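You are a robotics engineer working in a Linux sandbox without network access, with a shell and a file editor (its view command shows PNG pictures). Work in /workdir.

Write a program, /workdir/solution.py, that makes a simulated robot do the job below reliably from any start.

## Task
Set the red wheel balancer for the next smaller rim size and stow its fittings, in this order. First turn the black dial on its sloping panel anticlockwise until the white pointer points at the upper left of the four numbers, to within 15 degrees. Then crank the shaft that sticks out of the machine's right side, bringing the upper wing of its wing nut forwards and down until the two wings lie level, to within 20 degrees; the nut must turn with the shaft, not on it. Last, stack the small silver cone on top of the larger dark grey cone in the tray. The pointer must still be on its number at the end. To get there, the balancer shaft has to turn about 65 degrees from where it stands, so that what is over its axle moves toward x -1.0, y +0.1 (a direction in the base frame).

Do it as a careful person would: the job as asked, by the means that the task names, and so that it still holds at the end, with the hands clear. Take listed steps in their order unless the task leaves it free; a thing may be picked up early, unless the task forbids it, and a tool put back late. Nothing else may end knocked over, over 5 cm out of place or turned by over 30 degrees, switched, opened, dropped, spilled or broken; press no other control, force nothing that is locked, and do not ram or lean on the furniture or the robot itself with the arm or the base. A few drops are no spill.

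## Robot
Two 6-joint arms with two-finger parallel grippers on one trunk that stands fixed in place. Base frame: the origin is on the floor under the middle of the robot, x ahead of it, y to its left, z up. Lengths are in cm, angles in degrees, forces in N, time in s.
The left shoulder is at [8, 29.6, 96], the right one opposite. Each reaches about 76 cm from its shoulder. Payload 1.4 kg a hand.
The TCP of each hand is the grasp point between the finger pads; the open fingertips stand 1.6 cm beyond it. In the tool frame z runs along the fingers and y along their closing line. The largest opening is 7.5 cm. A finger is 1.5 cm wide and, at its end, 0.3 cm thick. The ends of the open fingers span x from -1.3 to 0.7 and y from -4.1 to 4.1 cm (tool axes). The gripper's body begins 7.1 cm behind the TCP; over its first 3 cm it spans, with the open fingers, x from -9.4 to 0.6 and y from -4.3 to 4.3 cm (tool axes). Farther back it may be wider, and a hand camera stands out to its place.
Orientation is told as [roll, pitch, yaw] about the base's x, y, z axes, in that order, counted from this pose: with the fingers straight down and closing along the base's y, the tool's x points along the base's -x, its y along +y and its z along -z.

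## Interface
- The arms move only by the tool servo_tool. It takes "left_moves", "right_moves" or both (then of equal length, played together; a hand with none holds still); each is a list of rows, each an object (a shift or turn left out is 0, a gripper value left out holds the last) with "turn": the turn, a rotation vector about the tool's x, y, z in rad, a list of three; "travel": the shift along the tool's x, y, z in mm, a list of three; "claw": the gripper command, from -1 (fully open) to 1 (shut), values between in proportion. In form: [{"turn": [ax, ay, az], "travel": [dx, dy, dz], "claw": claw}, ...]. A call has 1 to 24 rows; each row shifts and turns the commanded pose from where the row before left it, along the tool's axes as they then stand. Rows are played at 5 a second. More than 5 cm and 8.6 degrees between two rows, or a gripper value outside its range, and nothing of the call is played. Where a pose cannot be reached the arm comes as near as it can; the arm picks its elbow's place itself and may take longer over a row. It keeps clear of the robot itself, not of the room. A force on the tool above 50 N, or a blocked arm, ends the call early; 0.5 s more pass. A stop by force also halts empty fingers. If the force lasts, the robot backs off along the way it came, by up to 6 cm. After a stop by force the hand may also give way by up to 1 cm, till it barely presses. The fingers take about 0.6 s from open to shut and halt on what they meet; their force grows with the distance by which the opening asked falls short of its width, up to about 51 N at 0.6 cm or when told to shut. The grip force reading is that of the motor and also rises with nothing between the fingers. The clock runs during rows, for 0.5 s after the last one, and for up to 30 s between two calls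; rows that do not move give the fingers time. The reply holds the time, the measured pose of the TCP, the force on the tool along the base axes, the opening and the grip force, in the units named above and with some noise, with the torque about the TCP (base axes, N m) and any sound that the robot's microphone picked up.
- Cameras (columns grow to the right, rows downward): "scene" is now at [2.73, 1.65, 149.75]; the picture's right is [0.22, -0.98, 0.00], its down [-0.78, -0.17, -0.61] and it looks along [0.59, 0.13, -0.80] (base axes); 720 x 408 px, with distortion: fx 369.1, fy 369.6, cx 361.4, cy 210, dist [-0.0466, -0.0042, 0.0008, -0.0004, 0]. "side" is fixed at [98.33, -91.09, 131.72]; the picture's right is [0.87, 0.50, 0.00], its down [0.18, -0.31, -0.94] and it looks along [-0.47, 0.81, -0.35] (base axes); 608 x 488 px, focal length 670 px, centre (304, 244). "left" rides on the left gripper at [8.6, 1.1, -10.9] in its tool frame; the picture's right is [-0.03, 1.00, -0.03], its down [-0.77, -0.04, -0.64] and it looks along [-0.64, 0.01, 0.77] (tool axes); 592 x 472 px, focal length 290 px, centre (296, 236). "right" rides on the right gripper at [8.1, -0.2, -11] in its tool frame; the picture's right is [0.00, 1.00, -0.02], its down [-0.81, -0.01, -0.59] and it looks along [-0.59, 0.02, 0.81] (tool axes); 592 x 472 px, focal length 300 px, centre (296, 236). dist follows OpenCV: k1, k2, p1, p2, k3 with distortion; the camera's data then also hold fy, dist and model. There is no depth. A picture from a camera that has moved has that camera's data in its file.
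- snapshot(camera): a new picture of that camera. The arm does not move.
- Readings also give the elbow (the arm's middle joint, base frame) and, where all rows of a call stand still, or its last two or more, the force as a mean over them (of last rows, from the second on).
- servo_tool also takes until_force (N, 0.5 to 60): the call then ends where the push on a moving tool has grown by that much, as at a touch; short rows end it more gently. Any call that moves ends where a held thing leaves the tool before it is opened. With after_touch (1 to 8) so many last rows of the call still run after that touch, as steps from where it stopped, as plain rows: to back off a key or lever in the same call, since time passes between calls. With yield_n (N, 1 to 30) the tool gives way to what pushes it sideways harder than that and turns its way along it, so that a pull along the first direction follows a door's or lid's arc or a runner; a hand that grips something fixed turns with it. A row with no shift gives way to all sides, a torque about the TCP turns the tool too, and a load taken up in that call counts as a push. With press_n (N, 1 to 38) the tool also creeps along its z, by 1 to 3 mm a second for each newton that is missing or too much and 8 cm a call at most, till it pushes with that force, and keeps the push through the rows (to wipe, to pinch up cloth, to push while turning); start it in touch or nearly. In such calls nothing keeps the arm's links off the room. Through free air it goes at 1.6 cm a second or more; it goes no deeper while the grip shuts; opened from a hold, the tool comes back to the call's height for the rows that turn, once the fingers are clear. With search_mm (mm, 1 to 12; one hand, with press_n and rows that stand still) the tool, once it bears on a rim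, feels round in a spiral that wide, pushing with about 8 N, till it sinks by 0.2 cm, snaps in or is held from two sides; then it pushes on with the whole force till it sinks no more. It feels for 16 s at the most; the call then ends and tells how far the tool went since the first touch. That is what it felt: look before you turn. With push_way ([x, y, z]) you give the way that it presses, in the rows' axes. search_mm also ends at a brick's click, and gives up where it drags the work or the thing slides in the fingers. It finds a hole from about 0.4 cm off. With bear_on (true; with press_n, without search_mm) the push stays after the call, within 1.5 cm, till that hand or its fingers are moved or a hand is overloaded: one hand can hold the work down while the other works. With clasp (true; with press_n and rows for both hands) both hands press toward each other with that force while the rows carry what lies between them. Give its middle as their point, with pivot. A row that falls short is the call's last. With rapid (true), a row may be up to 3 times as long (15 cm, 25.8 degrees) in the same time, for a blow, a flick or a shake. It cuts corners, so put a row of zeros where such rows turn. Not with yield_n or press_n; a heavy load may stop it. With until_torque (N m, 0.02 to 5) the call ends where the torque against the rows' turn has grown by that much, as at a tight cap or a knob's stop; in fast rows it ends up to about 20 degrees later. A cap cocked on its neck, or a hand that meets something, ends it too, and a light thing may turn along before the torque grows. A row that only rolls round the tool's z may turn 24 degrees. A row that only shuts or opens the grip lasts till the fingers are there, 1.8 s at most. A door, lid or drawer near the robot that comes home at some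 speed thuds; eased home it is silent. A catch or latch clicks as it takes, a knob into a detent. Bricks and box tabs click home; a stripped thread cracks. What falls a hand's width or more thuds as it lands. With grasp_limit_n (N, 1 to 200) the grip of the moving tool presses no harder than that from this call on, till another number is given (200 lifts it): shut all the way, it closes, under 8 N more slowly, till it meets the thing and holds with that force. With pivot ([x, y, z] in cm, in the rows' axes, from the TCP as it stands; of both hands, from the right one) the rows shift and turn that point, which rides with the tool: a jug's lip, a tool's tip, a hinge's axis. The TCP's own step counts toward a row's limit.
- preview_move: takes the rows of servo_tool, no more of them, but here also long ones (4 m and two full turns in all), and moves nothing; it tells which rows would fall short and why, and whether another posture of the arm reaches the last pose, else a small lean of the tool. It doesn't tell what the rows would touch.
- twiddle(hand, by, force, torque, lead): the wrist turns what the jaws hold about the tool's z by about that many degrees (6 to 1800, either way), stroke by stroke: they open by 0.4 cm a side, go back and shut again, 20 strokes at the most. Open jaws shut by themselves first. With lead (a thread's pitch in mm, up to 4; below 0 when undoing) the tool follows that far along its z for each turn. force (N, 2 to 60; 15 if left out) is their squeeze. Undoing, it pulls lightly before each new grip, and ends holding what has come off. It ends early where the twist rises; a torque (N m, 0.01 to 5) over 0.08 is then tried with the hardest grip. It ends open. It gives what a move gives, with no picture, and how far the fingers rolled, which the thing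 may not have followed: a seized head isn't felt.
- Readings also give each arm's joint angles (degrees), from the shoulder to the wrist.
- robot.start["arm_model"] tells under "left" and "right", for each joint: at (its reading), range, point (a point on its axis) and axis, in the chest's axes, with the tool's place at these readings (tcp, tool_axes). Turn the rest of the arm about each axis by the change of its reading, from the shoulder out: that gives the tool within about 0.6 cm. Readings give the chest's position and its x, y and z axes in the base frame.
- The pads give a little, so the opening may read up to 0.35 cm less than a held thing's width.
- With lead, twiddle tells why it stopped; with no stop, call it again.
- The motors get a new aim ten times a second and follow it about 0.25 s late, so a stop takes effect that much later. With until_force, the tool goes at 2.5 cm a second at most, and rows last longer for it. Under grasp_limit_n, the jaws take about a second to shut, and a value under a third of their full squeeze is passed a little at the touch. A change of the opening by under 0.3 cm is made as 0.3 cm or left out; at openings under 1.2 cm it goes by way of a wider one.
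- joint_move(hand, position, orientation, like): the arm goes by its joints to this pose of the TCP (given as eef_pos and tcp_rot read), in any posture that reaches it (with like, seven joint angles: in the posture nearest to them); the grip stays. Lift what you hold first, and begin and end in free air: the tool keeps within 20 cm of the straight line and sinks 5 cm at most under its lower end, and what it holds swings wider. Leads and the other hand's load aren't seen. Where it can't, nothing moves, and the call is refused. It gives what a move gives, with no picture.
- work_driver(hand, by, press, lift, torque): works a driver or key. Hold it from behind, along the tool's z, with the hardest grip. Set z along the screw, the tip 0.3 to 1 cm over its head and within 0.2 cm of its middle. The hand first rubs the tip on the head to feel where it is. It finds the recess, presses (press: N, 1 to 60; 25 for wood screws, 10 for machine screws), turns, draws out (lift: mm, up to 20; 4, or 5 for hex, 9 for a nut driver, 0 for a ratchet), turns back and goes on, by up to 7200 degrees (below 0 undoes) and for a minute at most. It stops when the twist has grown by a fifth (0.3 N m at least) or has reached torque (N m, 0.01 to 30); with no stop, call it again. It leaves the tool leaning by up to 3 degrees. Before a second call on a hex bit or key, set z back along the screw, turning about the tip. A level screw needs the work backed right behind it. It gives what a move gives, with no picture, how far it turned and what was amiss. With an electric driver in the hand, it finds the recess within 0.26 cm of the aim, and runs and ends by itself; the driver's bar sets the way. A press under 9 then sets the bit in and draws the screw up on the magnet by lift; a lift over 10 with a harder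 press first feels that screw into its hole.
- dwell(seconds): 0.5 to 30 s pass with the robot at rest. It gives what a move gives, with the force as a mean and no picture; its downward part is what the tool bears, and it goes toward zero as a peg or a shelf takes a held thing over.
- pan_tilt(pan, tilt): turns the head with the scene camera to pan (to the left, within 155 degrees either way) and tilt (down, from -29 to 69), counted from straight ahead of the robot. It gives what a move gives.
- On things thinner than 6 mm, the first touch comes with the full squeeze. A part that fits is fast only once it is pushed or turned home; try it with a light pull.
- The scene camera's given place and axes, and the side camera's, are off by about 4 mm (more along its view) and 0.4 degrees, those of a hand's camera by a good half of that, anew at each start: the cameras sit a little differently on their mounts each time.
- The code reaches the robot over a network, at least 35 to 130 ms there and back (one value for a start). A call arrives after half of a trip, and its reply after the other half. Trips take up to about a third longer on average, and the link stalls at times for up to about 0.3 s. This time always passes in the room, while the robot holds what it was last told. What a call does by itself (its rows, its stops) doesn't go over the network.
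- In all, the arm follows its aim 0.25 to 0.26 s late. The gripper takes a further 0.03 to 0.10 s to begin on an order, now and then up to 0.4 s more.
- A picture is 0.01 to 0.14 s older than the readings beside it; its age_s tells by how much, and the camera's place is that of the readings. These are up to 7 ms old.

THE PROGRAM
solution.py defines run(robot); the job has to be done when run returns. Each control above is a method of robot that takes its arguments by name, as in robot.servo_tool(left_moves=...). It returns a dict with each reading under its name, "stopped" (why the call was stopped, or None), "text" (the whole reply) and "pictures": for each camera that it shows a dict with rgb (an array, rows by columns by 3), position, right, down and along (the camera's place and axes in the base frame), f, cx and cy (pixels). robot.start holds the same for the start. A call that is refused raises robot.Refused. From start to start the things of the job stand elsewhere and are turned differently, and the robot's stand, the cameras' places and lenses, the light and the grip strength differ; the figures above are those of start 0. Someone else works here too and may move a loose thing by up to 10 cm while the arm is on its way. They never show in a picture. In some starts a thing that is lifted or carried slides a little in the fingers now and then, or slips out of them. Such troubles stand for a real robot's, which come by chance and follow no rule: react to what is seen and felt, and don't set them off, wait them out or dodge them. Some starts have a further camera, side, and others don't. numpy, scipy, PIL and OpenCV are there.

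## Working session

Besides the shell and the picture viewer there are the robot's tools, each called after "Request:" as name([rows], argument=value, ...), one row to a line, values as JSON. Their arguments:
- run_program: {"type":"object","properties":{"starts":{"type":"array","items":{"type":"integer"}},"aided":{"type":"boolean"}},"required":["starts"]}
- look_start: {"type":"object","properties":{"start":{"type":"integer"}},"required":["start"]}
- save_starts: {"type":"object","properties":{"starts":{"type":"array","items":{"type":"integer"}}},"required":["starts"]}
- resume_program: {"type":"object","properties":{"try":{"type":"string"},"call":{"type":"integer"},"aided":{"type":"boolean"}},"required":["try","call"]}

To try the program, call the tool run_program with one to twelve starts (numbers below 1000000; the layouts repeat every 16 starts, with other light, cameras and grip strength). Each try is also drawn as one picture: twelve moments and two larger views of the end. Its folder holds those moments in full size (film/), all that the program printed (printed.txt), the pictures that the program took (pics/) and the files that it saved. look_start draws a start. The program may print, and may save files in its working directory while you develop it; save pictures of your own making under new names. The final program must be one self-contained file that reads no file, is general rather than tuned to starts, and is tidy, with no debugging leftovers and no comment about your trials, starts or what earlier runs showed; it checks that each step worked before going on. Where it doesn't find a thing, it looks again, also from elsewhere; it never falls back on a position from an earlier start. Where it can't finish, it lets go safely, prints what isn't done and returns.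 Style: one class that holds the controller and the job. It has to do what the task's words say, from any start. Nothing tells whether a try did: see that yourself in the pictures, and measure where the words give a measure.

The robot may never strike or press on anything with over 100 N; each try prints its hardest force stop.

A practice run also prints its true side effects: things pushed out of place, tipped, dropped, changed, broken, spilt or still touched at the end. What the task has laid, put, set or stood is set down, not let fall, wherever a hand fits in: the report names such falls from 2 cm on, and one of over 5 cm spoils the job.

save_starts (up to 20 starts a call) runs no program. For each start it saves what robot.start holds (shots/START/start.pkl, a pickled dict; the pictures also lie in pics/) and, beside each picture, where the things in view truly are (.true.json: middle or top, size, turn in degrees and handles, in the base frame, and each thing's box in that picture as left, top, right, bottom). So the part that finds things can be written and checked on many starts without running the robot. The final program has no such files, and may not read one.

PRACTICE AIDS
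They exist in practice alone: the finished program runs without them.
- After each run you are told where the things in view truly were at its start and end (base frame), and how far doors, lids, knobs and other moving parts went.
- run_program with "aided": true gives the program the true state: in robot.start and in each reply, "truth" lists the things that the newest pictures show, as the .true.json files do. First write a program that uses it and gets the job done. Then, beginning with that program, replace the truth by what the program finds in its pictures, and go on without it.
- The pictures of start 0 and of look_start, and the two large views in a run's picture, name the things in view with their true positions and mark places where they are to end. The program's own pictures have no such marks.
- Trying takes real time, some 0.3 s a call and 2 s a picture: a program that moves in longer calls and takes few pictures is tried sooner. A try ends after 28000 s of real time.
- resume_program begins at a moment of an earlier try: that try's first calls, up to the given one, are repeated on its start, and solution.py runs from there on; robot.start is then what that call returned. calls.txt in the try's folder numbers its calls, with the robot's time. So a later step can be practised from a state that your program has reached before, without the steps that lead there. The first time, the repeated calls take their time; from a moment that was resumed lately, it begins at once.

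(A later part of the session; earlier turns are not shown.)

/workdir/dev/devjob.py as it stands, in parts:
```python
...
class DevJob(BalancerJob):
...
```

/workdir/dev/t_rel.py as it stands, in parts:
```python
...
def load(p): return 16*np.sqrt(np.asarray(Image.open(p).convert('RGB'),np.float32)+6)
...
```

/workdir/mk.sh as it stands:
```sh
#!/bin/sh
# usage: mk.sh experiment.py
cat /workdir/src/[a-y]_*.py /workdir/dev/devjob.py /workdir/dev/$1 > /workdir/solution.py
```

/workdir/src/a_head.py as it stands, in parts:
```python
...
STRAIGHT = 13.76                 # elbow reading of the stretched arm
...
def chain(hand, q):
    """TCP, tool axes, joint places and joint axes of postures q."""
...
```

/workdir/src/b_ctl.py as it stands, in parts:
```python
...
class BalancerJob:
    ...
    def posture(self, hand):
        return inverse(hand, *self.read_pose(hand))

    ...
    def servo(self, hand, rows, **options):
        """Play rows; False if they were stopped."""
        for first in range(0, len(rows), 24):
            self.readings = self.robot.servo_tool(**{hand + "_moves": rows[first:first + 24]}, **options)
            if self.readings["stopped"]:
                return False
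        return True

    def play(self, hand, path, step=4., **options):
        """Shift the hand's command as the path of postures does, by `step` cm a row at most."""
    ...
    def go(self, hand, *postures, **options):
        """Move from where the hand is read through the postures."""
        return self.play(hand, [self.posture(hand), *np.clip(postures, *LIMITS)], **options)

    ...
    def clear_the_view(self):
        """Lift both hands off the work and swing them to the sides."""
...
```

```bash
cd /workdir && cat runs/039_start37/log.txt | cut -c1-230; echo; cat runs/039_start54/log.txt | grep -v -e lower -e push | cut -c1-200
```

```text
  29.4 look left True (204, 0.76) err [-1.3  0.6  0.7 -1.4 -0.  -0.3] moved [-1.3  0.6  2.3]
  29.4 plan left [  2.5   0.3  11.   -1.  -30.2] [-19.2  79.4  21.9   7.4  14.7 -78.7]
  33.6 look left True (298, 0.86) err [-1.5  0.4  0.6 -1.3 -0.2  0.1] moved [-0.2 -0.1 -0.1]
  35.4 look left True (241, 0.81) err [-1.5  0.5  0.6 -1.7 -0.2 -0.1] moved [-0.1  0.1 -0. ]
  35.4 missing 80.0 80
  40.5 look left True (198, 0.67) err [-1.4  0.6  0.3 -1.5 -0.3  0.3] moved [ 0.1  0.1 -0.2]
  45.9   in F [-5.8  1.5  2.2] w 4.99 q [-19.  81.  19.   9.  13. -79.] lag [ 0.1 -0.   0.1]
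  50.9   rolled F [-3.8  0.5  3.9] w 4.03 q [ -19.   81.   20.    9.   13. -100.] lag [-0.  -0.1  0.2]
  55.5 look left True (237, 0.82) err [-1.5  0.9  0.2 -1.5 -1.8 -0.3] moved [-0.1  0.1 -0. ]
  55.5 missing 49.0 49
  60.8 look left True (220, 0.75) err [-1.2  0.6  0.1 -1.2 -0.3  0.8] moved [ 0.2 -0.  -0.2]
  65.9   in F [ 5.8 -2.7  5.9] w 4.85 q [-19.  78.  21.   7.  13. -79.] lag [ 0.1 -0.3  1.9]
  67.6 STOP stopped in row 3 (left hand): the arm was blocked; the commanded pose is now the measured one
  67.6 plan left [  2.5  -0.2  11.   -5.4 -32.9] [-19.6  79.4  22.3   3.9  15.8 -71.8]
  70.0   >> left hand out of reach, approached as far as the arm can: row 2 (row 2: joint 3 at its end (1 is at the shoulder); short by 0.9 cm and 2.0 degrees)
  71.3 STOP stopped in row 2 (left hand): the arm was blocked; the commanded pose is now the measured one
  71.3   >> left hand out of reach, approached as far as the arm can: row 1 (row 1: joint 3 at its end (1 is at the shoulder); short by 0.9 cm and 2.0 degrees)
  71.3 look left True (152, 0.7) err [-1.   0.7  0.2 -1.5  0.   1.1] moved [ 0.1  0.1 -0. ]
  71.3 missing 51.0 52
  74.0   >> left hand out of reach, approached as far as the arm can: row 2 (row 2: joint 3 at its end (1 is at the shoulder); short by 1.0 cm and 3.0 degrees)
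  74.9   >> left hand out of reach, approached as far as the arm can: row 1 (row 1: joint 3 at its end (1 is at the shoulder); short by 0.9 cm and 2.0 degrees)
  75.9   >> left hand out of reach, approached as far as the arm can: row 2 (row 2: joint 3 at its end (1 is at the shoulder); short by 2.0 cm and 5.0 degrees)
  75.9 look left True (178, 0.75) err [-1.1  0.6  0.2 -2.2 -0.1  1.8] moved [-0.  0.  0.]
  80.4   >> left hand out of reach, approached as far as the arm can: row 2 (row 2: joint 3 at its end (1 is at the shoulder); short by 0.8 cm and 2.0 degrees)
  83.7   in F [-6.  -3.3 -4.3] w 4.87 q [-21.  81.  16.   7.  14. -72.] lag [-0.5 -2.2  1.4]
  85.6 STOP stopped in row 4 (left hand): the arm was blocked; the commanded pose is now the measured one
  85.6 plan left [  2.5  -0.1  11.   -4.6 -32.4] [-19.6  79.2  22.4   4.7  15.4 -72.6]
  89.2 STOP stopped in row 5 (left hand): the arm was blocked; the commanded pose is now the measured one
  93.4 STOP stopped in row 8 (left hand): the arm was blocked; the commanded pose is now the measured one
  99.4 STOP stopped in row 24 (left hand): the arm was blocked; the commanded pose is now the measured one

  26.3 look left True (243, 0.79) err [-0.6  0.3  0.6 -2.3  0.2  0.8] moved [-0.7  0.3  2.2]
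  26.3 plan left [  2.9   0.7  11.   -2.5 -27.6] [ -9.9  75.7  22.7  12.    7.6 -78.6]
  31.7 look left True (305, 0.85) err [-0.7  0.2  0.5 -2.2  0.2  1. ] moved [-0.1 -0.1 -0.1]
  33.2 look left True (230, 0.74) err [-0.9  0.3 -0.  -2.3 -2.   1.6] moved [-0.2  0.1 -0.3]
  33.2 missing 80.0 80
  37.8 look left True (277, 0.85) err [-0.6  0.1  0.4 -2.2  0.2  1.6] moved [ 0.3 -0.1  0.1]
  42.3   in F [-0.5  0.3  2. ] w 5.0 q [-10.  78.  17.  16.   6. -78.] lag [-0.   0.   0.1]
  47.5   rolled F [19.1 -1.9 10.3] w 4.1 q [ -9.  77.  22.  14.   5. -99.] lag [ 0. -0. -0.]
  50.8   >> left hand out of reach, approached as far as the arm can: row 1 (row 1: the arm is stretched; short by 1.1 cm and 3.0 degrees)
  51.8   >> left hand out of reach, approached as far as the arm can: row 2 (row 2: joint 3 at its end (1 is at the shoulder); short by 2.9 cm and 5.0 degrees)
  51.8 look left True (229, 0.79) err [-0.5  0.5  0.3 -2.6  0.4  1.4] moved [ 0.1  0.2 -0. ]
  51.8 missing 56.0 56
  54.3   >> left hand out of reach, approached as far as the arm can: row 2 (row 2: joint 3 at its end (1 is at the shoulder); short by 2.3 cm and 8.0 degrees)
  55.1   >> left hand out of reach, approached as far as the arm can: row 1 (row 1: joint 3 at its end (1 is at the shoulder); short by 0.6 cm and 3.0 degrees)
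  56.0 look left True (290, 0.83) err [-0.6  0.4  0.4 -2.3  0.4  1.6] moved [-0. -0.  0.]
  61.6   in F [-1.3  0.3 -0.6] w 5.2 q [-10.  78.  17.  15.   6. -78.] lag [-0.1 -0.1  0.2]
  66.9   >> left hand out of reach, approached as far as the arm can: row 1 (row 1: joint 3 at its end (1 is at the shoulder); short by 0.2 cm and 4.0 degrees)
  66.9   rolled F [12.1 -0.5  9.9] w 3.71 q [-10.  76.  22.  15.   6. -94.] lag [-0.3 -0.1  0.2]
  69.2   >> left hand out of reach, approached as far as the arm can: row 2 (row 2: joint 3 at its end (1 is at the shoulder); short by 0.9 cm and 0.0 degrees)
  70.1   >> left hand out of reach, approached as far as the arm can: row 2 (row 2: joint 3 at its end (1 is at the shoulder); short by 2.7 cm and 4.0 degrees)
  70.1 look left True (208, 0.69) err [-0.5  0.5  0.2 -2.2  0.3  1.4] moved [ 0.   0.1 -0. ]
  70.1 missing 41.0 42
  72.7   >> left hand out of reach, approached as far as the arm can: row 1 (row 1: joint 3 at its end (1 is at the shoulder); short by 0.8 cm and 4.0 degrees)
  73.7   >> left hand out of reach, approached as far as the arm can: row 2 (row 2: joint 3 at its end (1 is at the shoulder); short by 1.0 cm and 6.0 degrees)
  74.6 look left True (275, 0.83) err [-0.6  0.4  0.3 -2.3  0.3  1.7] moved [-0. -0.  0.]
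  80.2   in F [-4.4 -0.5 -1.2] w 5.12 q [-10.  77.  19.  15.   6. -78.] lag [-0.2 -0.1 -0.3]
  84.8   >> left hand out of reach, approached as far as the arm can: row 1 (row 1: joint 3 at its end (1 is at the shoulder); short by 0.2 cm and 4.0 degrees)
  84.8   rolled F [ 6.9 -0.9  2.6] w 4.08 q [-10.  76.  22.  13.   6. -96.] lag [ 0.1 -0.   0. ]
  87.5   >> left hand out of reach, approached as far as the arm can: row 2 (row 2: joint 3 at its end (1 is at the shoulder); short by 0.9 cm and 0.0 degrees)
  88.3   >> left hand out of reach, approached as far as the arm can: row 1 (row 1: joint 3 at its end (1 is at the shoulder); short by 1.0 cm and 1.0 degrees)
  88.3 look left True (236, 0.84) err [-0.5  0.4  0.3 -2.3  0.7  1.2] moved [ 0. -0.  0.]
  88.3 missing 19.0 21
  90.7   >> left hand out of reach, approached as far as the arm can: row 1 (row 1: joint 3 at its end (1 is at the shoulder); short by 1.0 cm and 4.0 degrees)
  91.6   >> left hand out of reach, approached as far as the arm can: row 2 (row 2: joint 3 at its end (1 is at the shoulder); short by 1.5 cm and 6.0 degrees)
  92.5 look left True (245, 0.77) err [-0.6  0.3  0.3 -2.2  0.4  2. ] moved [-0. -0. -0.]
  98.0   in F [ 0.  -0.3  0.5] w 5.19 q [-10.  76.  20.  13.   6. -80.] lag [-0.1 -0.1  1. ]
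 102.7   rolled F [24.3 -1.6  8.9] w 4.22 q [-10.  76.  23.  12.   7. -97.] lag [ 0.2 -0.1 -0.1]
 104.6   >> left hand out of reach, approached as far as the arm can: row 1 (row 1: joint 3 at its end (1 is at the shoulder); short by 1.5 cm and 4.0 degrees)
 105.3   >> left hand out of reach, approached as far as the arm can: row 1 (row 1: joint 3 at its end (1 is at the shoulder); short by 1.9 cm and 3.0 degrees)
 105.3 look left True (223, 0.78) err [-0.6  0.4  0.3 -2.7  0.5  1.2] moved [ 0. -0.  0.]
 105.3 missing 0.0 1
 106.7   >> left hand out of reach, approached as far as the arm can: row 2 (row 2: joint 3 at its end (1 is at the shoulder); short by 3.7 cm and 2.0 degrees)
 109.4   >> left hand out of reach, approached as far as the arm can: row 1 (row 1: joint 3 at its end (1 is at the shoulder); short by 1.8 cm and 1.0 degrees)
 120.9 look right True (151, 0.84) err [ 0.  -0.3  0.9 -2.2 -0.5 -2. ] moved [ 0.2 -0.3  1.5]
 120.9 plan [ 4.6 10.8 -5.8] 9.5
 124.2 look right True (153, 0.89) err [ 0.2 -0.3  0.8 -2.4 -0.8 -1.8] moved [ 0.   0.  -0.1]
wing (array([24. , -1. , -2.3]), 48, np.float64(0.51))
 124.2 wing 24.01 (25.0, 0.0)
 127.7 look right True (112, 0.82) err [ 0.2 -0.   0.5 -2.8 -1.1 -1.4] moved [ 0.   0.2 -0.2]
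 154.2 look right True (163, 0.81) err [-0.1 -0.2  0.6 -1.6 -1.  -2. ] moved [-0.4 -0.1 -0.2]
wing (array([93.5, -1.3, -2.1]), 80, np.float64(0.55))
 154.2 wing 93.46 (94.0, 0.1)
 161.1 duster moved [0. 0. 0. 0. 0. 0.]
 161.1 head <[-34.9   7.   -6.7] s0.95 m0.64> <[-33.   -4.4  -6.7] s0.98 m0.59> (array([  1.8, -11.6,   3.8]), 0)
 167.4   >> left hand out of reach, approached as far as the arm can: row 2 (row 2: joint 3 at its end (1 is at the shoulder); short by 0.9 cm and 3.0 degrees)
 167.4 look left True (337, 0.87) err [-0.5  0.5  0.4 -2.2  0.4  1.1] moved [ 0.   0.1 -0. ]
 169.3   >> left hand out of reach, approached as far as the arm can: row 2 (row 2: joint 3 at its end (1 is at the shoulder); short by 1.7 cm and 5.0 degrees)
 170.3   >> left hand out of reach, approached as far as the arm can: row 2 (row 2: joint 3 at its end (1 is at the shoulder); short by 1.3 cm and 4.0 degrees)
 171.4   >> left hand out of reach, approached as far as the arm can: row 2 (row 2: joint 3 at its end (1 is at the shoulder); short by 2.7 cm and 8.0 degrees)
 171.4 look left True (239, 0.83) err [-0.5  0.6  0.  -2.1 -0.7  1.1] moved [ 0.   0.  -0.2]
 171.4 over <[-34.2   4.   -6.7] s0.97 m0.25>
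 171.4 picked 7.5
 180.2 release True -0.08 (array([  1.8, -11.6,   3.8]), 0) [-12.    0.9  -5.3]
 190.6 duster moved [6.4 1.1 2.5 7.  5.4 0.3]
 190.6 end <[-34.9   7.2  -6.7] s0.95 m0.56> <[-35.4  -5.6  -2.7] s1.04 m0.40> [-2.4 -1.2  0. ] False true (array([  1.8, -11.6,   3.8]), 0)
 190.6 head <[-34.9   7.2  -6.7] s0.95 m0.56> <[-33.   -4.3  -6.7] s0.97 m0.61> (array([  1.8, -11.6,   3.8]), 0)
 198.4 look left True (126, 0.87) err [-0.4  0.2  0.5 -1.2 -0.2  2.3] moved [-0.1 -0.1  0.3]
 202.6 look left False None err None moved [ 0.  0. -0.]
 202.6 over <[-34.8   7.2  -6.7] s0.96 m0.65>
 205.8 look left False None err None moved [ 0.  0. -0.]
 205.8 over <[-34.8   7.1  -6.7] s0.96 m0.71>
 212.4 down <[-34.9   7.1  -6.6] s0.95 m0.71> [-0.  -0.1 -0. ] dia 7.0
 213.8 picked 7.0
 224.9 offset [-0.3 -7.9 -1.1] [-0.2  0.1 -0.1] [ 0.  -0.2  0.1] 0.6 0.57 true (array([-0.4, -7.8, -1. ]), 2)
 233.2 offset [-0.4  0.2  0. ] [-0.2  0.  -0.1] [-0.  -0.1  0.3] 0.61 0.39 true (array([-0.4,  0.2, -0.1]), 1)
 237.6 release False -0.07 (array([-0.4,  0.1, -0. ]), 0) [-0.1  0.   2.4]
 247.3 duster moved [ 6.2 13.1  2.7  5.7 12.8  0.2]
 247.3 end <[-29.6  -3.4  -6.7] s1.01 m0.62> <[-32.7  -4.4  -2.6] s0.94 m0.62> [0.2 0.1 0. ] True true (array([-0.4,  0.1, -0. ]), 0)
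 256.0 look left True (288, 0.79) err [-0.6  0.4  0.5 -2.4  0.1  0.7] moved [-0.1 -0.1  0. ]
 256.0 check 39.0 39
```

View /workdir/runs/039_start37/film.png

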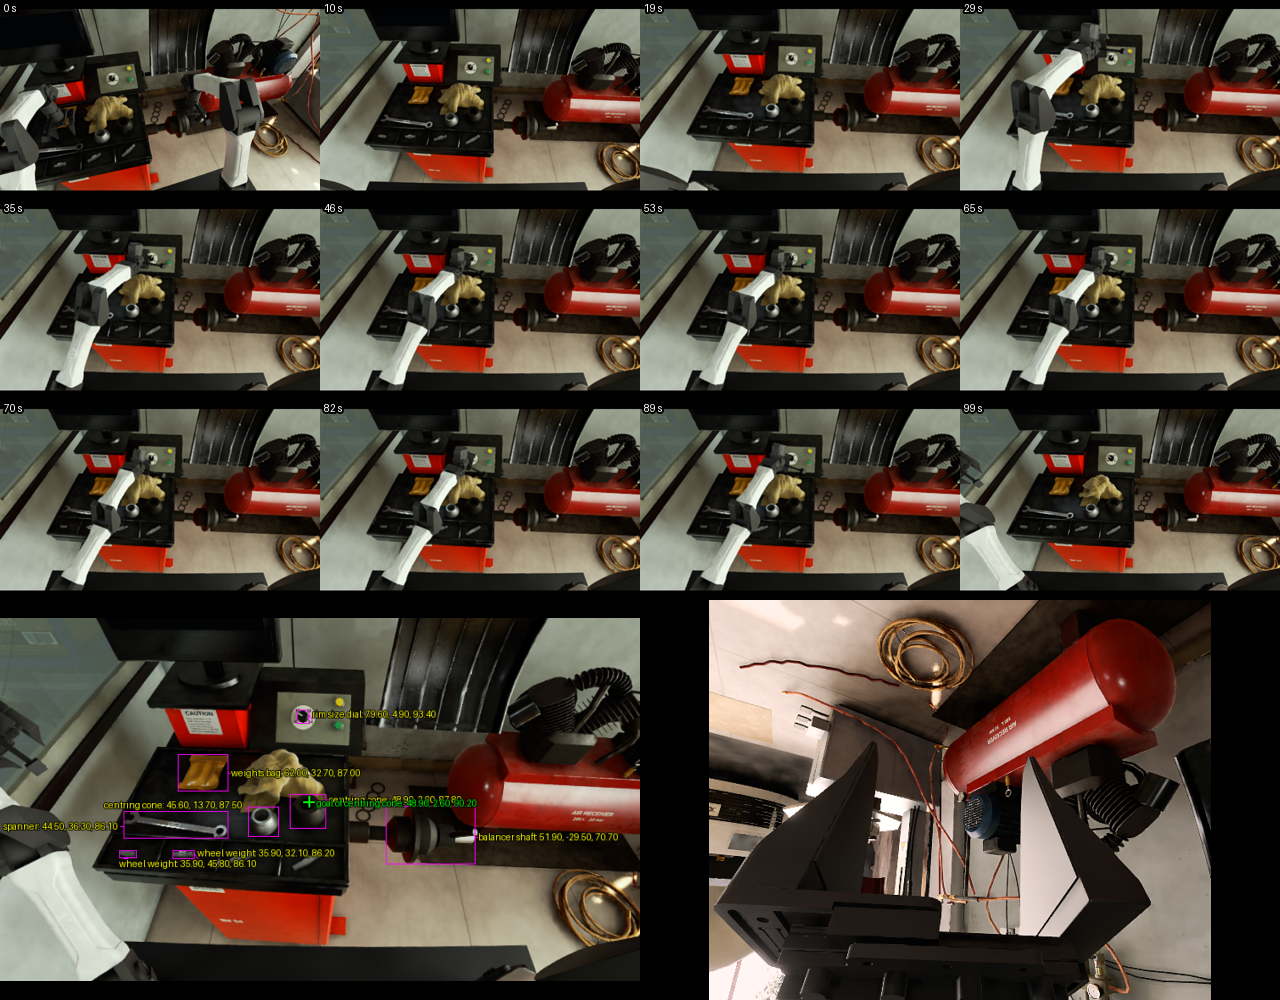

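```bash
cd /workdir && cat runs/039_start37/calls.txt | sed -n 20,60p | tr '\n' ';'; echo; sed -n 20,40p runs/039_start54/calls.txt | tr '\n' ';'; cat > dev/x10.py <<'EOF'
def run(robot):
    s=robot.start
    print(s['left_joint angles'], s['left_elbow'], s['left_eef_pos'])
    print(s['text'][:1500])
EOF
./mk.sh x10.py; python3 - <<'EOF'
import pickle
s=pickle.load(open('/workdir/shots/0/start.pkl','rb'))
m=s['arm_model']['left']
print(m if not isinstance(m,dict) else {k:v for k,v in m.items()})
EOF
grep -c "joint 3 at its end" runs/0[12]*/log.txt | grep -v ':0'
```

```text
20 40.7 s snapshot;21 42.4 s servo_tool;22 43.6 s servo_tool;23 44.7 s servo_tool;24 45.9 s servo_tool;25 47.8 s servo_tool;26 48.8 s servo_tool;27 49.9 s servo_tool;28 50.9 s servo_tool;29 52.5 s servo_tool;30 54.3 s servo_tool;31 55.5 s servo_tool;32 55.7 s snapshot;33 57.2 s servo_tool;34 58.7 s servo_tool;35 59.7 s servo_tool;36 60.8 s servo_tool;37 61.0 s snapshot;38 62.4 s servo_tool;39 63.5 s servo_tool;40 64.7 s servo_tool;41 65.9 s servo_tool;42 67.6 s servo_tool;43 70.0 s servo_tool;44 71.3 s servo_tool;45 71.4 s snapshot;46 73.0 s servo_tool;47 74.0 s servo_tool;48 74.9 s servo_tool;49 75.9 s servo_tool;50 76.0 s snapshot;51 78.7 s servo_tool;52 80.4 s servo_tool;53 81.9 s servo_tool;54 83.7 s servo_tool;55 85.6 s servo_tool;56 89.2 s servo_tool;57 90.7 s servo_tool;58 93.4 s servo_tool;59 99.4 s servo_tool;
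20 37.9 s snapshot;21 39.5 s servo_tool;22 40.4 s servo_tool;23 41.4 s servo_tool;24 42.3 s servo_tool;25 44.6 s servo_tool;26 45.6 s servo_tool;27 46.5 s servo_tool;28 47.5 s servo_tool;29 50.1 s servo_tool;30 50.8 s servo_tool;31 51.8 s servo_tool;32 51.8 s snapshot;33 53.4 s servo_tool;34 54.3 s servo_tool;35 55.1 s servo_tool;36 56.0 s servo_tool;37 56.1 s snapshot;38 58.1 s servo_tool;39 59.1 s servo_tool;40 60.6 s servo_tool;{'at': [10.41, 6.34, 0.0, 86.92, 86.46, 89.71, 10.34], 'range': [[-148.0, 173.0], [-88.0, 118.0], [0.0, 0.0], [2.0, 175.0], [-88.0, 88.0], [2.0, 178.0], [-118.0, 118.0]], 'point': [[6.0, 30.0, -4.09], [7.97, 29.64, 0.0], [7.97, 29.64, 0.0], [10.83, 29.11, 26.24], [35.23, 24.63, 30.84], [39.15, 23.91, 23.46], [35.28, 24.6, 19.91]], 'axis': [[0.0, 0.0, -1.0], [0.1807, 0.9835, 0.0], [0.0, 0.0, 0.0], [0.1807, 0.9835, 0.0], [0.1807, 0.9835, 0.0], [0.9835, -0.1807, 0.0049], [-0.0039, 0.0058, 1.0]], 'slides': [False, False, False, False, False, False, False], 'tcp': [30.93, 24.53, 6.79], 'tool_axes': [[-1.0, 0.0012, -0.0039], [0.0012, 1.0, -0.0058], [0.0039, -0.0058, -1.0]]}
runs/026_start55/log.txt:1
runs/027_start39/log.txt:5
```

Request:
resume_program(try="runs/039_start37", call=42)

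```text
start 37: the program ran to its end; ended at 68 s after 0 calls; force stops 0; side effects: the hand isn't clear of balancer rim; picture: runs/040_start37/film.png
truly, at the start (base frame, cm): rim size dial middle [79.6, 4.9, 93.4], turned to 160.0 degrees (shut 0.0, open 240.0); balancer shaft middle [51.9, -29.5, 70.7], turned to 25.0 degrees (shut 0.0, open 360.0); centring cone middle [45.6, 13.7, 87.5], turned -93.0 degrees; centring cone middle [48.9, 2.6, 87.8], turned -28.0 degrees; spanner middle [44.5, 36.3, 86.1], turned -99.0 degrees; weights bag middle [62.0, 32.7, 87.0]; wheel weight middle [35.9, 32.1, 86.2], turned -88.0 degrees; wheel weight middle [35.5, 17.4, 86.1], turned -70.0 degrees; wheel weight middle [35.9, 45.8, 86.1], turned 85.0 degrees; crumpled duster middle [59.9, 9.9, 88.7], its own corners [[49.0, 20.2, 85.9], [52.5, -2.8, 85.9], [70.6, 0.7, 87.3], [66.8, 22.5, 85.8]], 51% lying open; balancer wing nut middle [51.4, -40.0, 70.7], turned to 0.0 degrees (shut 0.0, open 180.0); wheel weight middle [34.8, 2.2, 86.1], turned 123.0 degrees
truly, at the end (base frame, cm): rim size dial middle [79.6, 4.9, 93.4], turned to 132.3 degrees (shut 0.0, open 240.0); balancer shaft middle [51.9, -29.5, 70.7], turned to 25.0 degrees (shut 0.0, open 360.0); centring cone middle [45.6, 13.7, 87.5], turned -93.0 degrees; centring cone middle [48.9, 2.6, 87.8], turned -28.0 degrees; balancer start button middle [77.8, -5.9, 91.7], slid to -0.0 (shut 0.0, open 0.6); crumpled duster middle [59.9, 9.9, 88.7], its own corners [[49.0, 20.1, 85.9], [52.5, -2.8, 85.9], [70.6, 0.7, 87.3], [66.7, 22.5, 85.8]], 51% lying open; balancer calibrate button middle [82.9, -6.2, 96.3], slid to -0.0 (shut 0.0, open 0.6); weights bag middle [62.0, 32.7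, 87.0]; wheel weight middle [34.8, 2.2, 86.1], turned 123.0 degrees; wheel weight middle [35.5, 17.4, 86.1], turned -70.0 degrees; spanner middle [44.5, 36.3, 86.1], turned -99.0 degrees
truly, parts that move: rim size dial turns from 0 (shut) to 240 (open) degrees: 160 at the start, 128.4 to 160 on the way, 132.3 at the end; balancer shaft turns from 0 (shut) to 360 (open) degrees: 25 at the start, 25 to 25 on the way, 25 at the end; balancer wing nut turns from 0 (shut) to 180 (open) degrees: 0 at the start, 0 to 0 on the way, 0 at the end; balancer calibrate button slides from 0 (shut) to 6 (open) mm: -0 at the start, -0 to -0 on the way, -0 at the end; balancer start button slides from 0 (shut) to 6 (open) mm: -0 at the start, -0 to -0 on the way, -0 at the end
[19.6, 81.9, 0.0, 8.5, 37.4, 103.8, 91.4] [32.49, 20.61, 99.71] [73.9, 5.53, 90.51]
time: 67.6
left_eef_pos: [73.9, 5.53, 90.51]
left_tcp_rot: [-53.1, -7.3, 82.2]
left_ft_force: [2.6, 0.3, 1.1]
left_ft_torque: [0.01, 0.04, -0.01]
left_gripper_width: 4.85
left_finger_force: 0.0
left_joint angles: [19.6, 81.9, 0.0, 8.5, 37.4, 103.8, 91.4]
left_elbow: [32.49, 20.61, 99.71]
right_eef_pos: [16.19, -51.77, 109.2]
right_tcp_rot: [0.1, -28.3, -64.8]
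right_ft_force: [-0.2, -0.1, 0.2]
right_ft_torque: [-0.01, 0.0, 0.01]
right_gripper_width: 7.49
right_finger_force: 0.1
right_joint angles: [-65.0, -17.7, 0.0, 94.8, 74.6, 89.8, -0.2]
right_elbow: [3.5, -24.5, 121.19]
left joints allow a turn about the tool's z of: [0.0, 0.0]
chest position: [-0.01, -0.0, 96.0]
chest axes: [[1.0, 0.0, 0.0], [0.0, 1.0, 0.0], [0.0, 0.0, 1.0]]
head pan, tilt: [0.5, 53.0]
stops so far: 1
stopped in row 3 (left hand): the arm was blocked; the commanded pose is now the measured one
```

```bash
cd /workdir && cat > dev/x10.py <<'EOF'
def run(robot):
    j=DevJob(robot); h='left'
    def show(t): r=j.readings; print(t,r['time'],r[h+'_joint angles'],r[h+'_eef_pos'],r[h+'_ft_force'],j.posture(h),r['stopped'] if 'stopped' in r else '',[l for l in r['text'].split('\n') if 'reach' in l or 'joint' in l and 'angles' not in l])
    show('start')
    q=j.posture(h); d=max(26-q[2],0); q=q+d*np.array([0,-.49,1,-.51,0,0])
    tcp,axes,_,_=chain(h,q)
    like=list(j.readings[h+'_joint angles']); like[1]=q[1]; like[3]=q[2]; like[4]=q[3]
    try:
        j.readings=robot.joint_move(hand=h,position=tcp.tolist(),orientation=Rotation.from_matrix(axes*[-1,1,-1]).as_euler('xyz',degrees=True).tolist(),like=[float(a) for a in like])
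        print(tcp,q); show('moved')
    except robot.Refused as e: print('refused',e)
    j.servo(h,[{},{}]); show('still')
EOF
./mk.sh x10.py
```

```text
(no output)
```

Request:
resume_program(try="runs/039_start37", call=41)

```text
start 37: the program ran to its end; ended at 68 s after 4 calls; force stops 0; side effects: balancer rim is still touched; picture: runs/041_start37/film.png
truly, at the start (base frame, cm): rim size dial middle [79.6, 4.9, 93.4], turned to 160.0 degrees (shut 0.0, open 240.0); balancer shaft middle [51.9, -29.5, 70.7], turned to 25.0 degrees (shut 0.0, open 360.0); centring cone middle [45.6, 13.7, 87.5], turned -93.0 degrees; centring cone middle [48.9, 2.6, 87.8], turned -28.0 degrees; spanner middle [44.5, 36.3, 86.1], turned -99.0 degrees; weights bag middle [62.0, 32.7, 87.0]; wheel weight middle [35.9, 32.1, 86.2], turned -88.0 degrees; wheel weight middle [35.5, 17.4, 86.1], turned -70.0 degrees; wheel weight middle [35.9, 45.8, 86.1], turned 85.0 degrees; crumpled duster middle [59.9, 9.9, 88.7], its own corners [[49.0, 20.2, 85.9], [52.5, -2.8, 85.9], [70.6, 0.7, 87.3], [66.8, 22.5, 85.8]], 51% lying open; balancer wing nut middle [51.4, -40.0, 70.7], turned to 0.0 degrees (shut 0.0, open 180.0); wheel weight middle [34.8, 2.2, 86.1], turned 123.0 degrees
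truly, at the end (base frame, cm): rim size dial middle [79.6, 4.9, 93.4], turned to 128.5 degrees (shut 0.0, open 240.0); balancer shaft middle [51.9, -29.5, 70.7], turned to 25.0 degrees (shut 0.0, open 360.0); centring cone middle [45.6, 13.7, 87.5], turned -93.0 degrees; centring cone middle [48.9, 2.6, 87.8], turned -28.0 degrees; balancer start button middle [77.8, -5.9, 91.7], slid to -0.0 (shut 0.0, open 0.6); balancer calibrate button middle [82.9, -6.2, 96.3], slid to -0.0 (shut 0.0, open 0.6); crumpled duster middle [59.9, 9.9, 88.7], its own corners [[49.0, 20.2, 85.9], [52.5, -2.8, 85.9], [70.6, 0.7, 87.3], [66.8, 22.5, 85.8]], 51% lying open; weights bag middle [62.0, 32.7, 87.0]; wheel weight middle [34.8, 2.2, 86.1], turned 123.0 degrees; wheel weight middle [35.5, 17.4, 86.1], turned -70.0 degrees
truly, parts that move: rim size dial turns from 0 (shut) to 240 (open) degrees: 160 at the start, 128.4 to 160 on the way, 128.5 at the end; balancer shaft turns from 0 (shut) to 360 (open) degrees: 25 at the start, 25 to 25 on the way, 25 at the end; balancer wing nut turns from 0 (shut) to 180 (open) degrees: 0 at the start, 0 to 0 on the way, 0 at the end; balancer calibrate button slides from 0 (shut) to 6 (open) mm: -0 at the start, -0 to -0 on the way, -0 at the end; balancer start button slides from 0 (shut) to 6 (open) mm: -0 at the start, -0 to -0 on the way, -0 at the end
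start 65.9 [19.1, 84.7, 0.0, 7.7, 13.7, 103.0, 79.3] [78.04, 4.56, 95.73] [6.2, -1.5, 5.7] [-19.1  78.5  20.4   7.2  13.1 -79.4] None ["left joints allow a turn about the tool's z of: [0.0, -30.0]"]
[77.8  4.6 95.7] [-19.1  75.8  26.    4.3  13.1 -79.4]
moved 67.3 [19.1, 86.0, 0.0, 8.1, 14.9, 103.0, 79.4] [77.81, 4.59, 93.26] [25.3, -8.9, 7.8] [-19.1  80.5  19.3   9.2  13.  -79.4] None []
still 68.3 [19.2, 85.9, 0.0, 8.2, 14.8, 103.0, 79.4] [77.81, 4.56, 93.33] [17.0, -5.6, 5.0] [-19.1  80.1  20.2   8.6  13.  -79.4] None ["left joints allow a turn about the tool's z of: [10.0, 0.0]"]
```

Request:
resume_program(try="runs/039_start54", call=29)

```text
start 54: the program ran to its end; ended at 52 s after 4 calls; force stops 0; side effects: balancer rim is still touched; picture: runs/042_start54/film.png
truly, at the start (base frame, cm): rim size dial middle [81.3, 14.8, 95.6], turned to 160.0 degrees (shut 0.0, open 240.0); balancer shaft middle [51.7, -18.6, 72.6], turned to 25.0 degrees (shut 0.0, open 360.0); centring cone middle [47.5, 25.5, 89.5], turned -96.0 degrees; centring cone middle [48.3, 13.6, 89.7], turned -93.0 degrees; wheel weight middle [37.5, 29.5, 88.2], turned -73.0 degrees; wheel weight middle [40.0, 43.0, 88.2], turned -90.0 degrees; balancer wing nut middle [50.6, -29.1, 72.6], turned to 0.0 degrees (shut 0.0, open 180.0); spanner middle [47.6, 48.6, 88.2], turned 82.0 degrees; wheel weight middle [35.3, 15.2, 88.2], turned -70.0 degrees; wheel weight middle [39.7, 60.1, 88.2], turned -96.0 degrees; weights bag middle [65.0, 44.1, 89.1]; crumpled duster middle [61.7, 21.0, 91.1], its own corners [[51.2, 31.7, 87.9], [53.1, 9.7, 87.9], [71.6, 11.8, 89.2], [69.0, 32.8, 87.9]], 48% lying open
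truly, at the end (base frame, cm): rim size dial middle [81.3, 14.8, 95.6], turned to 136.7 degrees (shut 0.0, open 240.0); balancer shaft middle [51.7, -18.6, 72.6], turned to 25.0 degrees (shut 0.0, open 360.0); centring cone middle [47.5, 25.5, 89.5], turned -96.0 degrees; centring cone middle [48.3, 13.6, 89.7], turned -93.0 degrees; balancer start button middle [79.0, 4.0, 93.8], slid to -0.0 (shut 0.0, open 0.6); balancer calibrate button middle [84.2, 3.5, 98.5], slid to -0.0 (shut 0.0, open 0.6); crumpled duster middle [61.7, 21.0, 91.1], its own corners [[51.2, 31.7, 87.9], [53.1, 9.7, 87.9], [71.6, 11.8, 89.2], [69.0, 32.8, 87.9]], 48% lying open; weights bag middle [65.0, 44.1, 89.1]
truly, parts that move: rim size dial turns from 0 (shut) to 240 (open) degrees: 160 at the start, 136.5 to 160 on the way, 136.7 at the end; balancer shaft turns from 0 (shut) to 360 (open) degrees: 25 at the start, 25 to 25 on the way, 25 at the end; balancer wing nut turns from 0 (shut) to 180 (open) degrees: 0 at the start, 0 to 0 on the way, 0 at the end; balancer calibrate button slides from 0 (shut) to 6 (open) mm: -0 at the start, -0 to -0 on the way, -0 at the end; balancer start button slides from 0 (shut) to 6 (open) mm: -0 at the start, -0 to -0 on the way, -0 at the end
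start 50.1 [9.4, 83.6, 0.0, 7.2, 21.4, 95.0, 98.9] [80.11, 14.84, 96.02] [0.4, -0.3, 0.4] [ -9.4  76.8  21.2  14.3   5.  -98.9] None ["left joints allow a turn about the tool's z of: [10.0, 0.0]"]
[79.9 14.9 96. ] [ -9.4  74.4  26.   11.8   5.  -98.9]
moved 51.2 [9.4, 84.7, 0.0, 5.3, 23.0, 95.0, 98.9] [79.97, 14.85, 95.58] [18.8, -4.0, 5.4] [ -9.4  76.   23.   13.9   5.  -98.9] None []
still 52.2 [9.4, 84.7, 0.0, 5.3, 23.0, 95.0, 98.9] [79.98, 14.87, 95.56] [22.3, -4.5, 7.4] [ -9.4  76.1  22.9  13.9   5.  -98.9] None ["left joints allow a turn about the tool's z of: [10.0, 0.0]"]
```

```bash
cd /workdir && sed -i 's/d=max(26-q\[2\],0); q=q+d\*np.array(\[0,-.49,1,-.51,0,0\])/d=max(42-q[2],0); q=q+d*np.array([0,-.49,1,-.51,0,0])+[0,-1.5,0,0,0,0]/' dev/x10.py && ./mk.sh x10.py && grep -n "d=max" solution.py
```

```text
1209:    q=j.posture(h); d=max(42-q[2],0); q=q+d*np.array([0,-.49,1,-.51,0,0])+[0,-1.5,0,0,0,0]
```

Request:
resume_program(try="runs/039_start54", call=29)

```text
start 54: the program ran to its end; ended at 52 s after 4 calls; force stops 0; side effects: balancer rim is still touched; picture: runs/043_start54/film.png
truly, at the start (base frame, cm): rim size dial middle [81.3, 14.8, 95.6], turned to 160.0 degrees (shut 0.0, open 240.0); balancer shaft middle [51.7, -18.6, 72.6], turned to 25.0 degrees (shut 0.0, open 360.0); centring cone middle [47.5, 25.5, 89.5], turned -96.0 degrees; centring cone middle [48.3, 13.6, 89.7], turned -93.0 degrees; wheel weight middle [37.5, 29.5, 88.2], turned -73.0 degrees; wheel weight middle [40.0, 43.0, 88.2], turned -90.0 degrees; balancer wing nut middle [50.6, -29.1, 72.6], turned to 0.0 degrees (shut 0.0, open 180.0); spanner middle [47.6, 48.6, 88.2], turned 82.0 degrees; wheel weight middle [35.3,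 15.2, 88.2], turned -70.0 degrees; wheel weight middle [39.7, 60.1, 88.2], turned -96.0 degrees; weights bag middle [65.0, 44.1, 89.1]; crumpled duster middle [61.7, 21.0, 91.1], its own corners [[51.2, 31.7, 87.9], [53.1, 9.7, 87.9], [71.6, 11.8, 89.2], [69.0, 32.8, 87.9]], 48% lying open
truly, at the end (base frame, cm): rim size dial middle [81.3, 14.8, 95.6], turned to 136.7 degrees (shut 0.0, open 240.0); balancer shaft middle [51.7, -18.6, 72.6], turned to 25.0 degrees (shut 0.0, open 360.0); centring cone middle [47.5, 25.5, 89.5], turned -96.0 degrees; centring cone middle [48.3, 13.6, 89.7], turned -93.0 degrees; balancer start button middle [79.0, 4.0, 93.8], slid to -0.0 (shut 0.0, open 0.6); balancer calibrate button middle [84.2, 3.5, 98.5], slid to -0.0 (shut 0.0, open 0.6); crumpled duster middle [61.7, 21.0, 91.1], its own corners [[51.2, 31.7, 87.9], [53.1, 9.7, 87.9], [71.6, 11.8, 89.2], [69.0, 32.8, 87.9]], 48% lying open; weights bag middle [65.0, 44.1, 89.1]; wheel weight middle [35.3, 15.2, 88.2], turned -70.0 degrees
truly, parts that move: rim size dial turns from 0 (shut) to 240 (open) degrees: 160 at the start, 136.7 to 160 on the way, 136.7 at the end; balancer shaft turns from 0 (shut) to 360 (open) degrees: 25 at the start, 25 to 25 on the way, 25 at the end; balancer wing nut turns from 0 (shut) to 180 (open) degrees: 0 at the start, 0 to 0 on the way, 0 at the end; balancer start button slides from 0 (shut) to 6 (open) mm: -0 at the start, -0 to -0 on the way, -0 at the end; balancer calibrate button slides from 0 (shut) to 6 (open) mm: -0 at the start, -0 to -0 on the way, -0 at the end
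start 50.1 [9.4, 83.6, 0.0, 7.2, 21.4, 95.0, 98.9] [80.11, 14.84, 96.02] [0.4, -0.3, 0.4] [ -9.4  76.8  21.2  14.3   5.  -98.9] None ["left joints allow a turn about the tool's z of: [10.0, 0.0]"]
[78.7 15.1 97.7] [ -9.4  65.1  42.    3.7   5.  -98.9]
moved 51.4 [9.3, 84.2, 0.0, 5.0, 24.7, 94.8, 99.0] [79.72, 14.9, 95.76] [22.4, -4.0, 4.3] [ -9.3  75.4  22.9  15.6   4.8 -99. ] None []
still 52.3 [9.3, 84.2, 0.0, 5.0, 24.7, 94.8, 99.0] [79.72, 14.9, 95.76] [24.2, -4.6, 4.2] [ -9.3  75.4  22.9  15.6   4.8 -99. ] None ["left joints allow a turn about the tool's z of: [40.0, -10.0]"]
```

```bash
cd /workdir && cat > dev/x10.py <<'EOF'
def run(robot):
    j=DevJob(robot); h='left'
    def show(t): r=j.readings; print(t,r['time'],r[h+'_joint angles'],r[h+'_eef_pos'],r[h+'_ft_force'],j.posture(h),[l for l in r['text'].split('\n') if not l.startswith(('left_','right_','chest','head','time'))])
    show('start')
    q0=j.posture(h)
    for e,up in ((42,1.5),(42,5),(50,5),(60,6)):
        d=max(e-q0[2],0); q=q0+d*np.array([0,-.49,1,-.51,0,0])+[0,-up,0,0,0,0]
        tcp,axes,_,_=chain(h,q)
        like=list(j.readings[h+'_joint angles']); like[1]=q[1]; like[3]=q[2]; like[4]=q[3]
        try:
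            j.readings=robot.joint_move(hand=h,position=tcp.tolist(),orientation=Rotation.from_matrix(axes*[-1,1,-1]).as_euler('xyz',degrees=True).tolist(),like=[float(a) for a in like])
            print(tcp,q); show('moved')
        except robot.Refused as e: print('refused',e)
        if j.readings[h+'_joint angles'][3]>25: break
EOF
./mk.sh x10.py
```

```text
(no output)
```

Request:
resume_program(try="runs/039_start54", call=29)

```text
start 54: the program ran to its end; ended at 54 s after 6 calls; force stops 0; side effects: the hand isn't clear of balancer rim; picture: runs/044_start54/film.png
truly, at the start (base frame, cm): rim size dial middle [81.3, 14.8, 95.6], turned to 160.0 degrees (shut 0.0, open 240.0); balancer shaft middle [51.7, -18.6, 72.6], turned to 25.0 degrees (shut 0.0, open 360.0); centring cone middle [47.5, 25.5, 89.5], turned -96.0 degrees; centring cone middle [48.3, 13.6, 89.7], turned -93.0 degrees; wheel weight middle [37.5, 29.5, 88.2], turned -73.0 degrees; wheel weight middle [40.0, 43.0, 88.2], turned -90.0 degrees; balancer wing nut middle [50.6, -29.1, 72.6], turned to 0.0 degrees (shut 0.0, open 180.0); spanner middle [47.6, 48.6, 88.2], turned 82.0 degrees; wheel weight middle [35.3, 15.2, 88.2], turned -70.0 degrees; wheel weight middle [39.7, 60.1, 88.2], turned -96.0 degrees; weights bag middle [65.0, 44.1, 89.1]; crumpled duster middle [61.7, 21.0, 91.1], its own corners [[51.2, 31.7, 87.9], [53.1, 9.7, 87.9], [71.6, 11.8, 89.2], [69.0, 32.8, 87.9]], 48% lying open
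truly, at the end (base frame, cm): rim size dial middle [81.3, 14.8, 95.6], turned to 136.7 degrees (shut 0.0, open 240.0); balancer shaft middle [51.7, -18.6, 72.6], turned to 25.0 degrees (shut 0.0, open 360.0); centring cone middle [47.5, 25.5, 89.5], turned -96.0 degrees; centring cone middle [48.3, 13.6, 89.7], turned -93.0 degrees; balancer start button middle [79.0, 4.0, 93.8], slid to -0.0 (shut 0.0, open 0.6); balancer calibrate button middle [84.2, 3.5, 98.5], slid to -0.0 (shut 0.0, open 0.6); crumpled duster middle [61.7, 21.0, 91.1], its own corners [[51.2, 31.7, 87.9], [53.1, 9.7, 87.9], [71.6, 11.8, 89.2], [69.0, 32.8, 87.9]], 48% lying open; weights bag middle [65.0, 44.1, 89.1]; wheel weight middle [35.3, 15.2, 88.2], turned -70.0 degrees
truly, parts that move: rim size dial turns from 0 (shut) to 240 (open) degrees: 160 at the start, 136.7 to 160 on the way, 136.7 at the end; balancer shaft turns from 0 (shut) to 360 (open) degrees: 25 at the start, 25 to 25 on the way, 25 at the end; balancer wing nut turns from 0 (shut) to 180 (open) degrees: 0 at the start, 0 to 0 on the way, 0 at the end; balancer start button slides from 0 (shut) to 6 (open) mm: -0 at the start, -0 to -0 on the way, -0 at the end; balancer calibrate button slides from 0 (shut) to 6 (open) mm: -0 at the start, -0 to -0 on the way, -0 at the end
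start 50.1 [9.4, 83.6, 0.0, 7.2, 21.4, 95.0, 98.9] [80.11, 14.84, 96.02] [0.4, -0.3, 0.4] [ -9.4  76.8  21.2  14.3   5.  -98.9] ["left joints allow a turn about the tool's z of: [10.0, 0.0]"]
[78.7 15.1 97.7] [ -9.4  65.1  42.    3.7   5.  -98.9]
moved 51.4 [9.3, 84.1, 0.0, 5.0, 24.8, 94.7, 99.0] [79.71, 14.94, 95.77] [22.3, -4.0, 4.5] [ -9.3  75.2  23.3  15.4   4.8 -99. ] []
[ 78.4  15.1 102.1] [ -9.4  61.6  42.    3.7   5.  -98.9]
moved 52.2 [9.3, 82.0, 0.0, 5.0, 27.0, 94.5, 98.9] [79.36, 14.97, 97.65] [16.8, -3.6, 1.2] [ -9.3  73.8  21.8  18.4   4.5 -98.9] []
[ 77.5  15.3 101.9] [ -9.4  57.6  50.   -0.4   5.  -98.9]
moved 53.0 [9.3, 82.0, 0.0, 5.0, 27.0, 94.5, 98.9] [79.36, 14.97, 97.63] [16.8, -3.1, 1.1] [ -9.3  73.8  21.9  18.3   4.5 -98.9] []
[ 75.9  15.5 102.7] [ -9.4  51.7  60.   -5.5   5.  -98.9]
moved 53.9 [9.3, 82.0, 0.0, 5.0, 27.0, 94.5, 98.9] [79.36, 14.97, 97.63] [17.4, -2.9, 0.8] [ -9.3  73.8  21.9  18.3   4.5 -98.9] []
```

```bash
cd /workdir && cat > dev/x10.py <<'EOF'
def bent(q,e): return q+(e-q[2])*np.array([0,-.49,1,-.51,0,0])
def run(robot):
    j=DevJob(robot); j.clear_the_view(); h='left'
    def el(): return j.readings[h+'_joint angles'][3]
    def show(t): r=j.readings; print(t,el(),round(j.posture(h)[2],1),np.array(r[h+'_ft_force']),[l[60:] for l in r['text'].split('\n') if 'reach' in l or 'stopped' in l],file=j.logf,flush=True)
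    base=np.array([-40,45,50,15,0,-70.])
    j.go(h,np.array([0,-10,90,30,0,0.]),base); show('base')
    for dp in (0,0,3,3,6,6,6,-3):
        for k in range(4):
            q=j.posture(h); s=bent(q,STRAIGHT)
            j.play(h,[bent(q,q[2]+3),s,s+[0,0,0,-5,0,0],bent(q,40)]); show(' flip')
            if el()<12: break
            j.go(h,base)
        for k in range(5):
            q=j.posture(h); s=bent(q,STRAIGHT)
            j.play(h,[bent(q,30),s,s+[0,0,0,dp,0,0],bent(q,24)+[0,0,0,dp,0,0],bent(q,40)]); show(f'unflip {dp}')
            if el()>20: break
        j.go(h,base); show('base')
EOF
./mk.sh x10.py
```

```text
(no output)
```

Request:
run_program(starts=[63], aided=true)

```text
start 63: the program ran to its end; ended at 136 s after 86 calls; force stops 0; side effects: none; picture: runs/045_start63/film.png
truly, at the start (base frame, cm): rim size dial middle [73.8, 12.0, 86.1], turned to 160.0 degrees (shut 0.0, open 240.0); balancer shaft middle [46.8, -18.6, 65.1], turned to 25.0 degrees (shut 0.0, open 360.0); centring cone middle [42.9, 21.6, 80.5], turned -95.0 degrees; centring cone middle [42.4, 11.5, 80.8], turned -80.0 degrees; wheel weight middle [34.7, 24.5, 79.3], turned 102.0 degrees; wheel weight middle [32.7, 12.3, 79.3], turned -62.0 degrees; wheel weight middle [34.8, 36.7, 79.3], turned -86.0 degrees; crumpled duster middle [55.8, 17.5, 81.7], its own corners [[46.0, 27.4, 79.1], [48.0, 6.4, 79.1], [66.0, 8.9, 80.3], [62.7, 28.7, 79.0]], 51% lying open; spanner middle [42.1, 42.6, 79.3], turned -95.0 degrees; wheel weight middle [34.6, 52.2, 79.6], turned -99.0 degrees; weights bag middle [58.8, 38.4, 80.1]; balancer wing nut middle [45.9, -28.2, 65.1], turned to -0.0 degrees (shut 0.0, open 180.0)
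truly, at the end (base frame, cm): rim size dial middle [73.8, 12.0, 86.1], turned to 160.0 degrees (shut 0.0, open 240.0); balancer shaft middle [46.8, -18.6, 65.1], turned to 25.0 degrees (shut 0.0, open 360.0); centring cone middle [42.9, 21.6, 80.5], turned -95.0 degrees; centring cone middle [42.4, 11.5, 80.8], turned -80.0 degrees; balancer calibrate button middle [76.5, 1.7, 88.8], slid to -0.0 (shut 0.0, open 0.6); balancer start button middle [71.7, 2.1, 84.5], slid to -0.0 (shut 0.0, open 0.6); crumpled duster middle [55.8, 17.5, 81.7], its own corners [[46.0, 27.4, 79.1], [48.0, 6.4, 79.1], [66.0, 8.9, 80.3], [62.7, 28.7, 79.0]], 51% lying open
truly, parts that move: rim size dial turns from 0 (shut) to 240 (open) degrees: 160 at the start, 160 to 160 on the way, 160 at the end; balancer shaft turns from 0 (shut) to 360 (open) degrees: 25 at the start, 25 to 25 on the way, 25 at the end; balancer wing nut turns from 0 (shut) to 180 (open) degrees: -0 at the start, -0 to -0 on the way, -0 at the end; balancer calibrate button slides from 0 (shut) to 6 (open) mm: -0 at the start, -0 to -0 on the way, -0 at the end; balancer start button slides from 0 (shut) to 6 (open) mm: -0 at the start, -0 to -0 on the way, -0 at the end
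```

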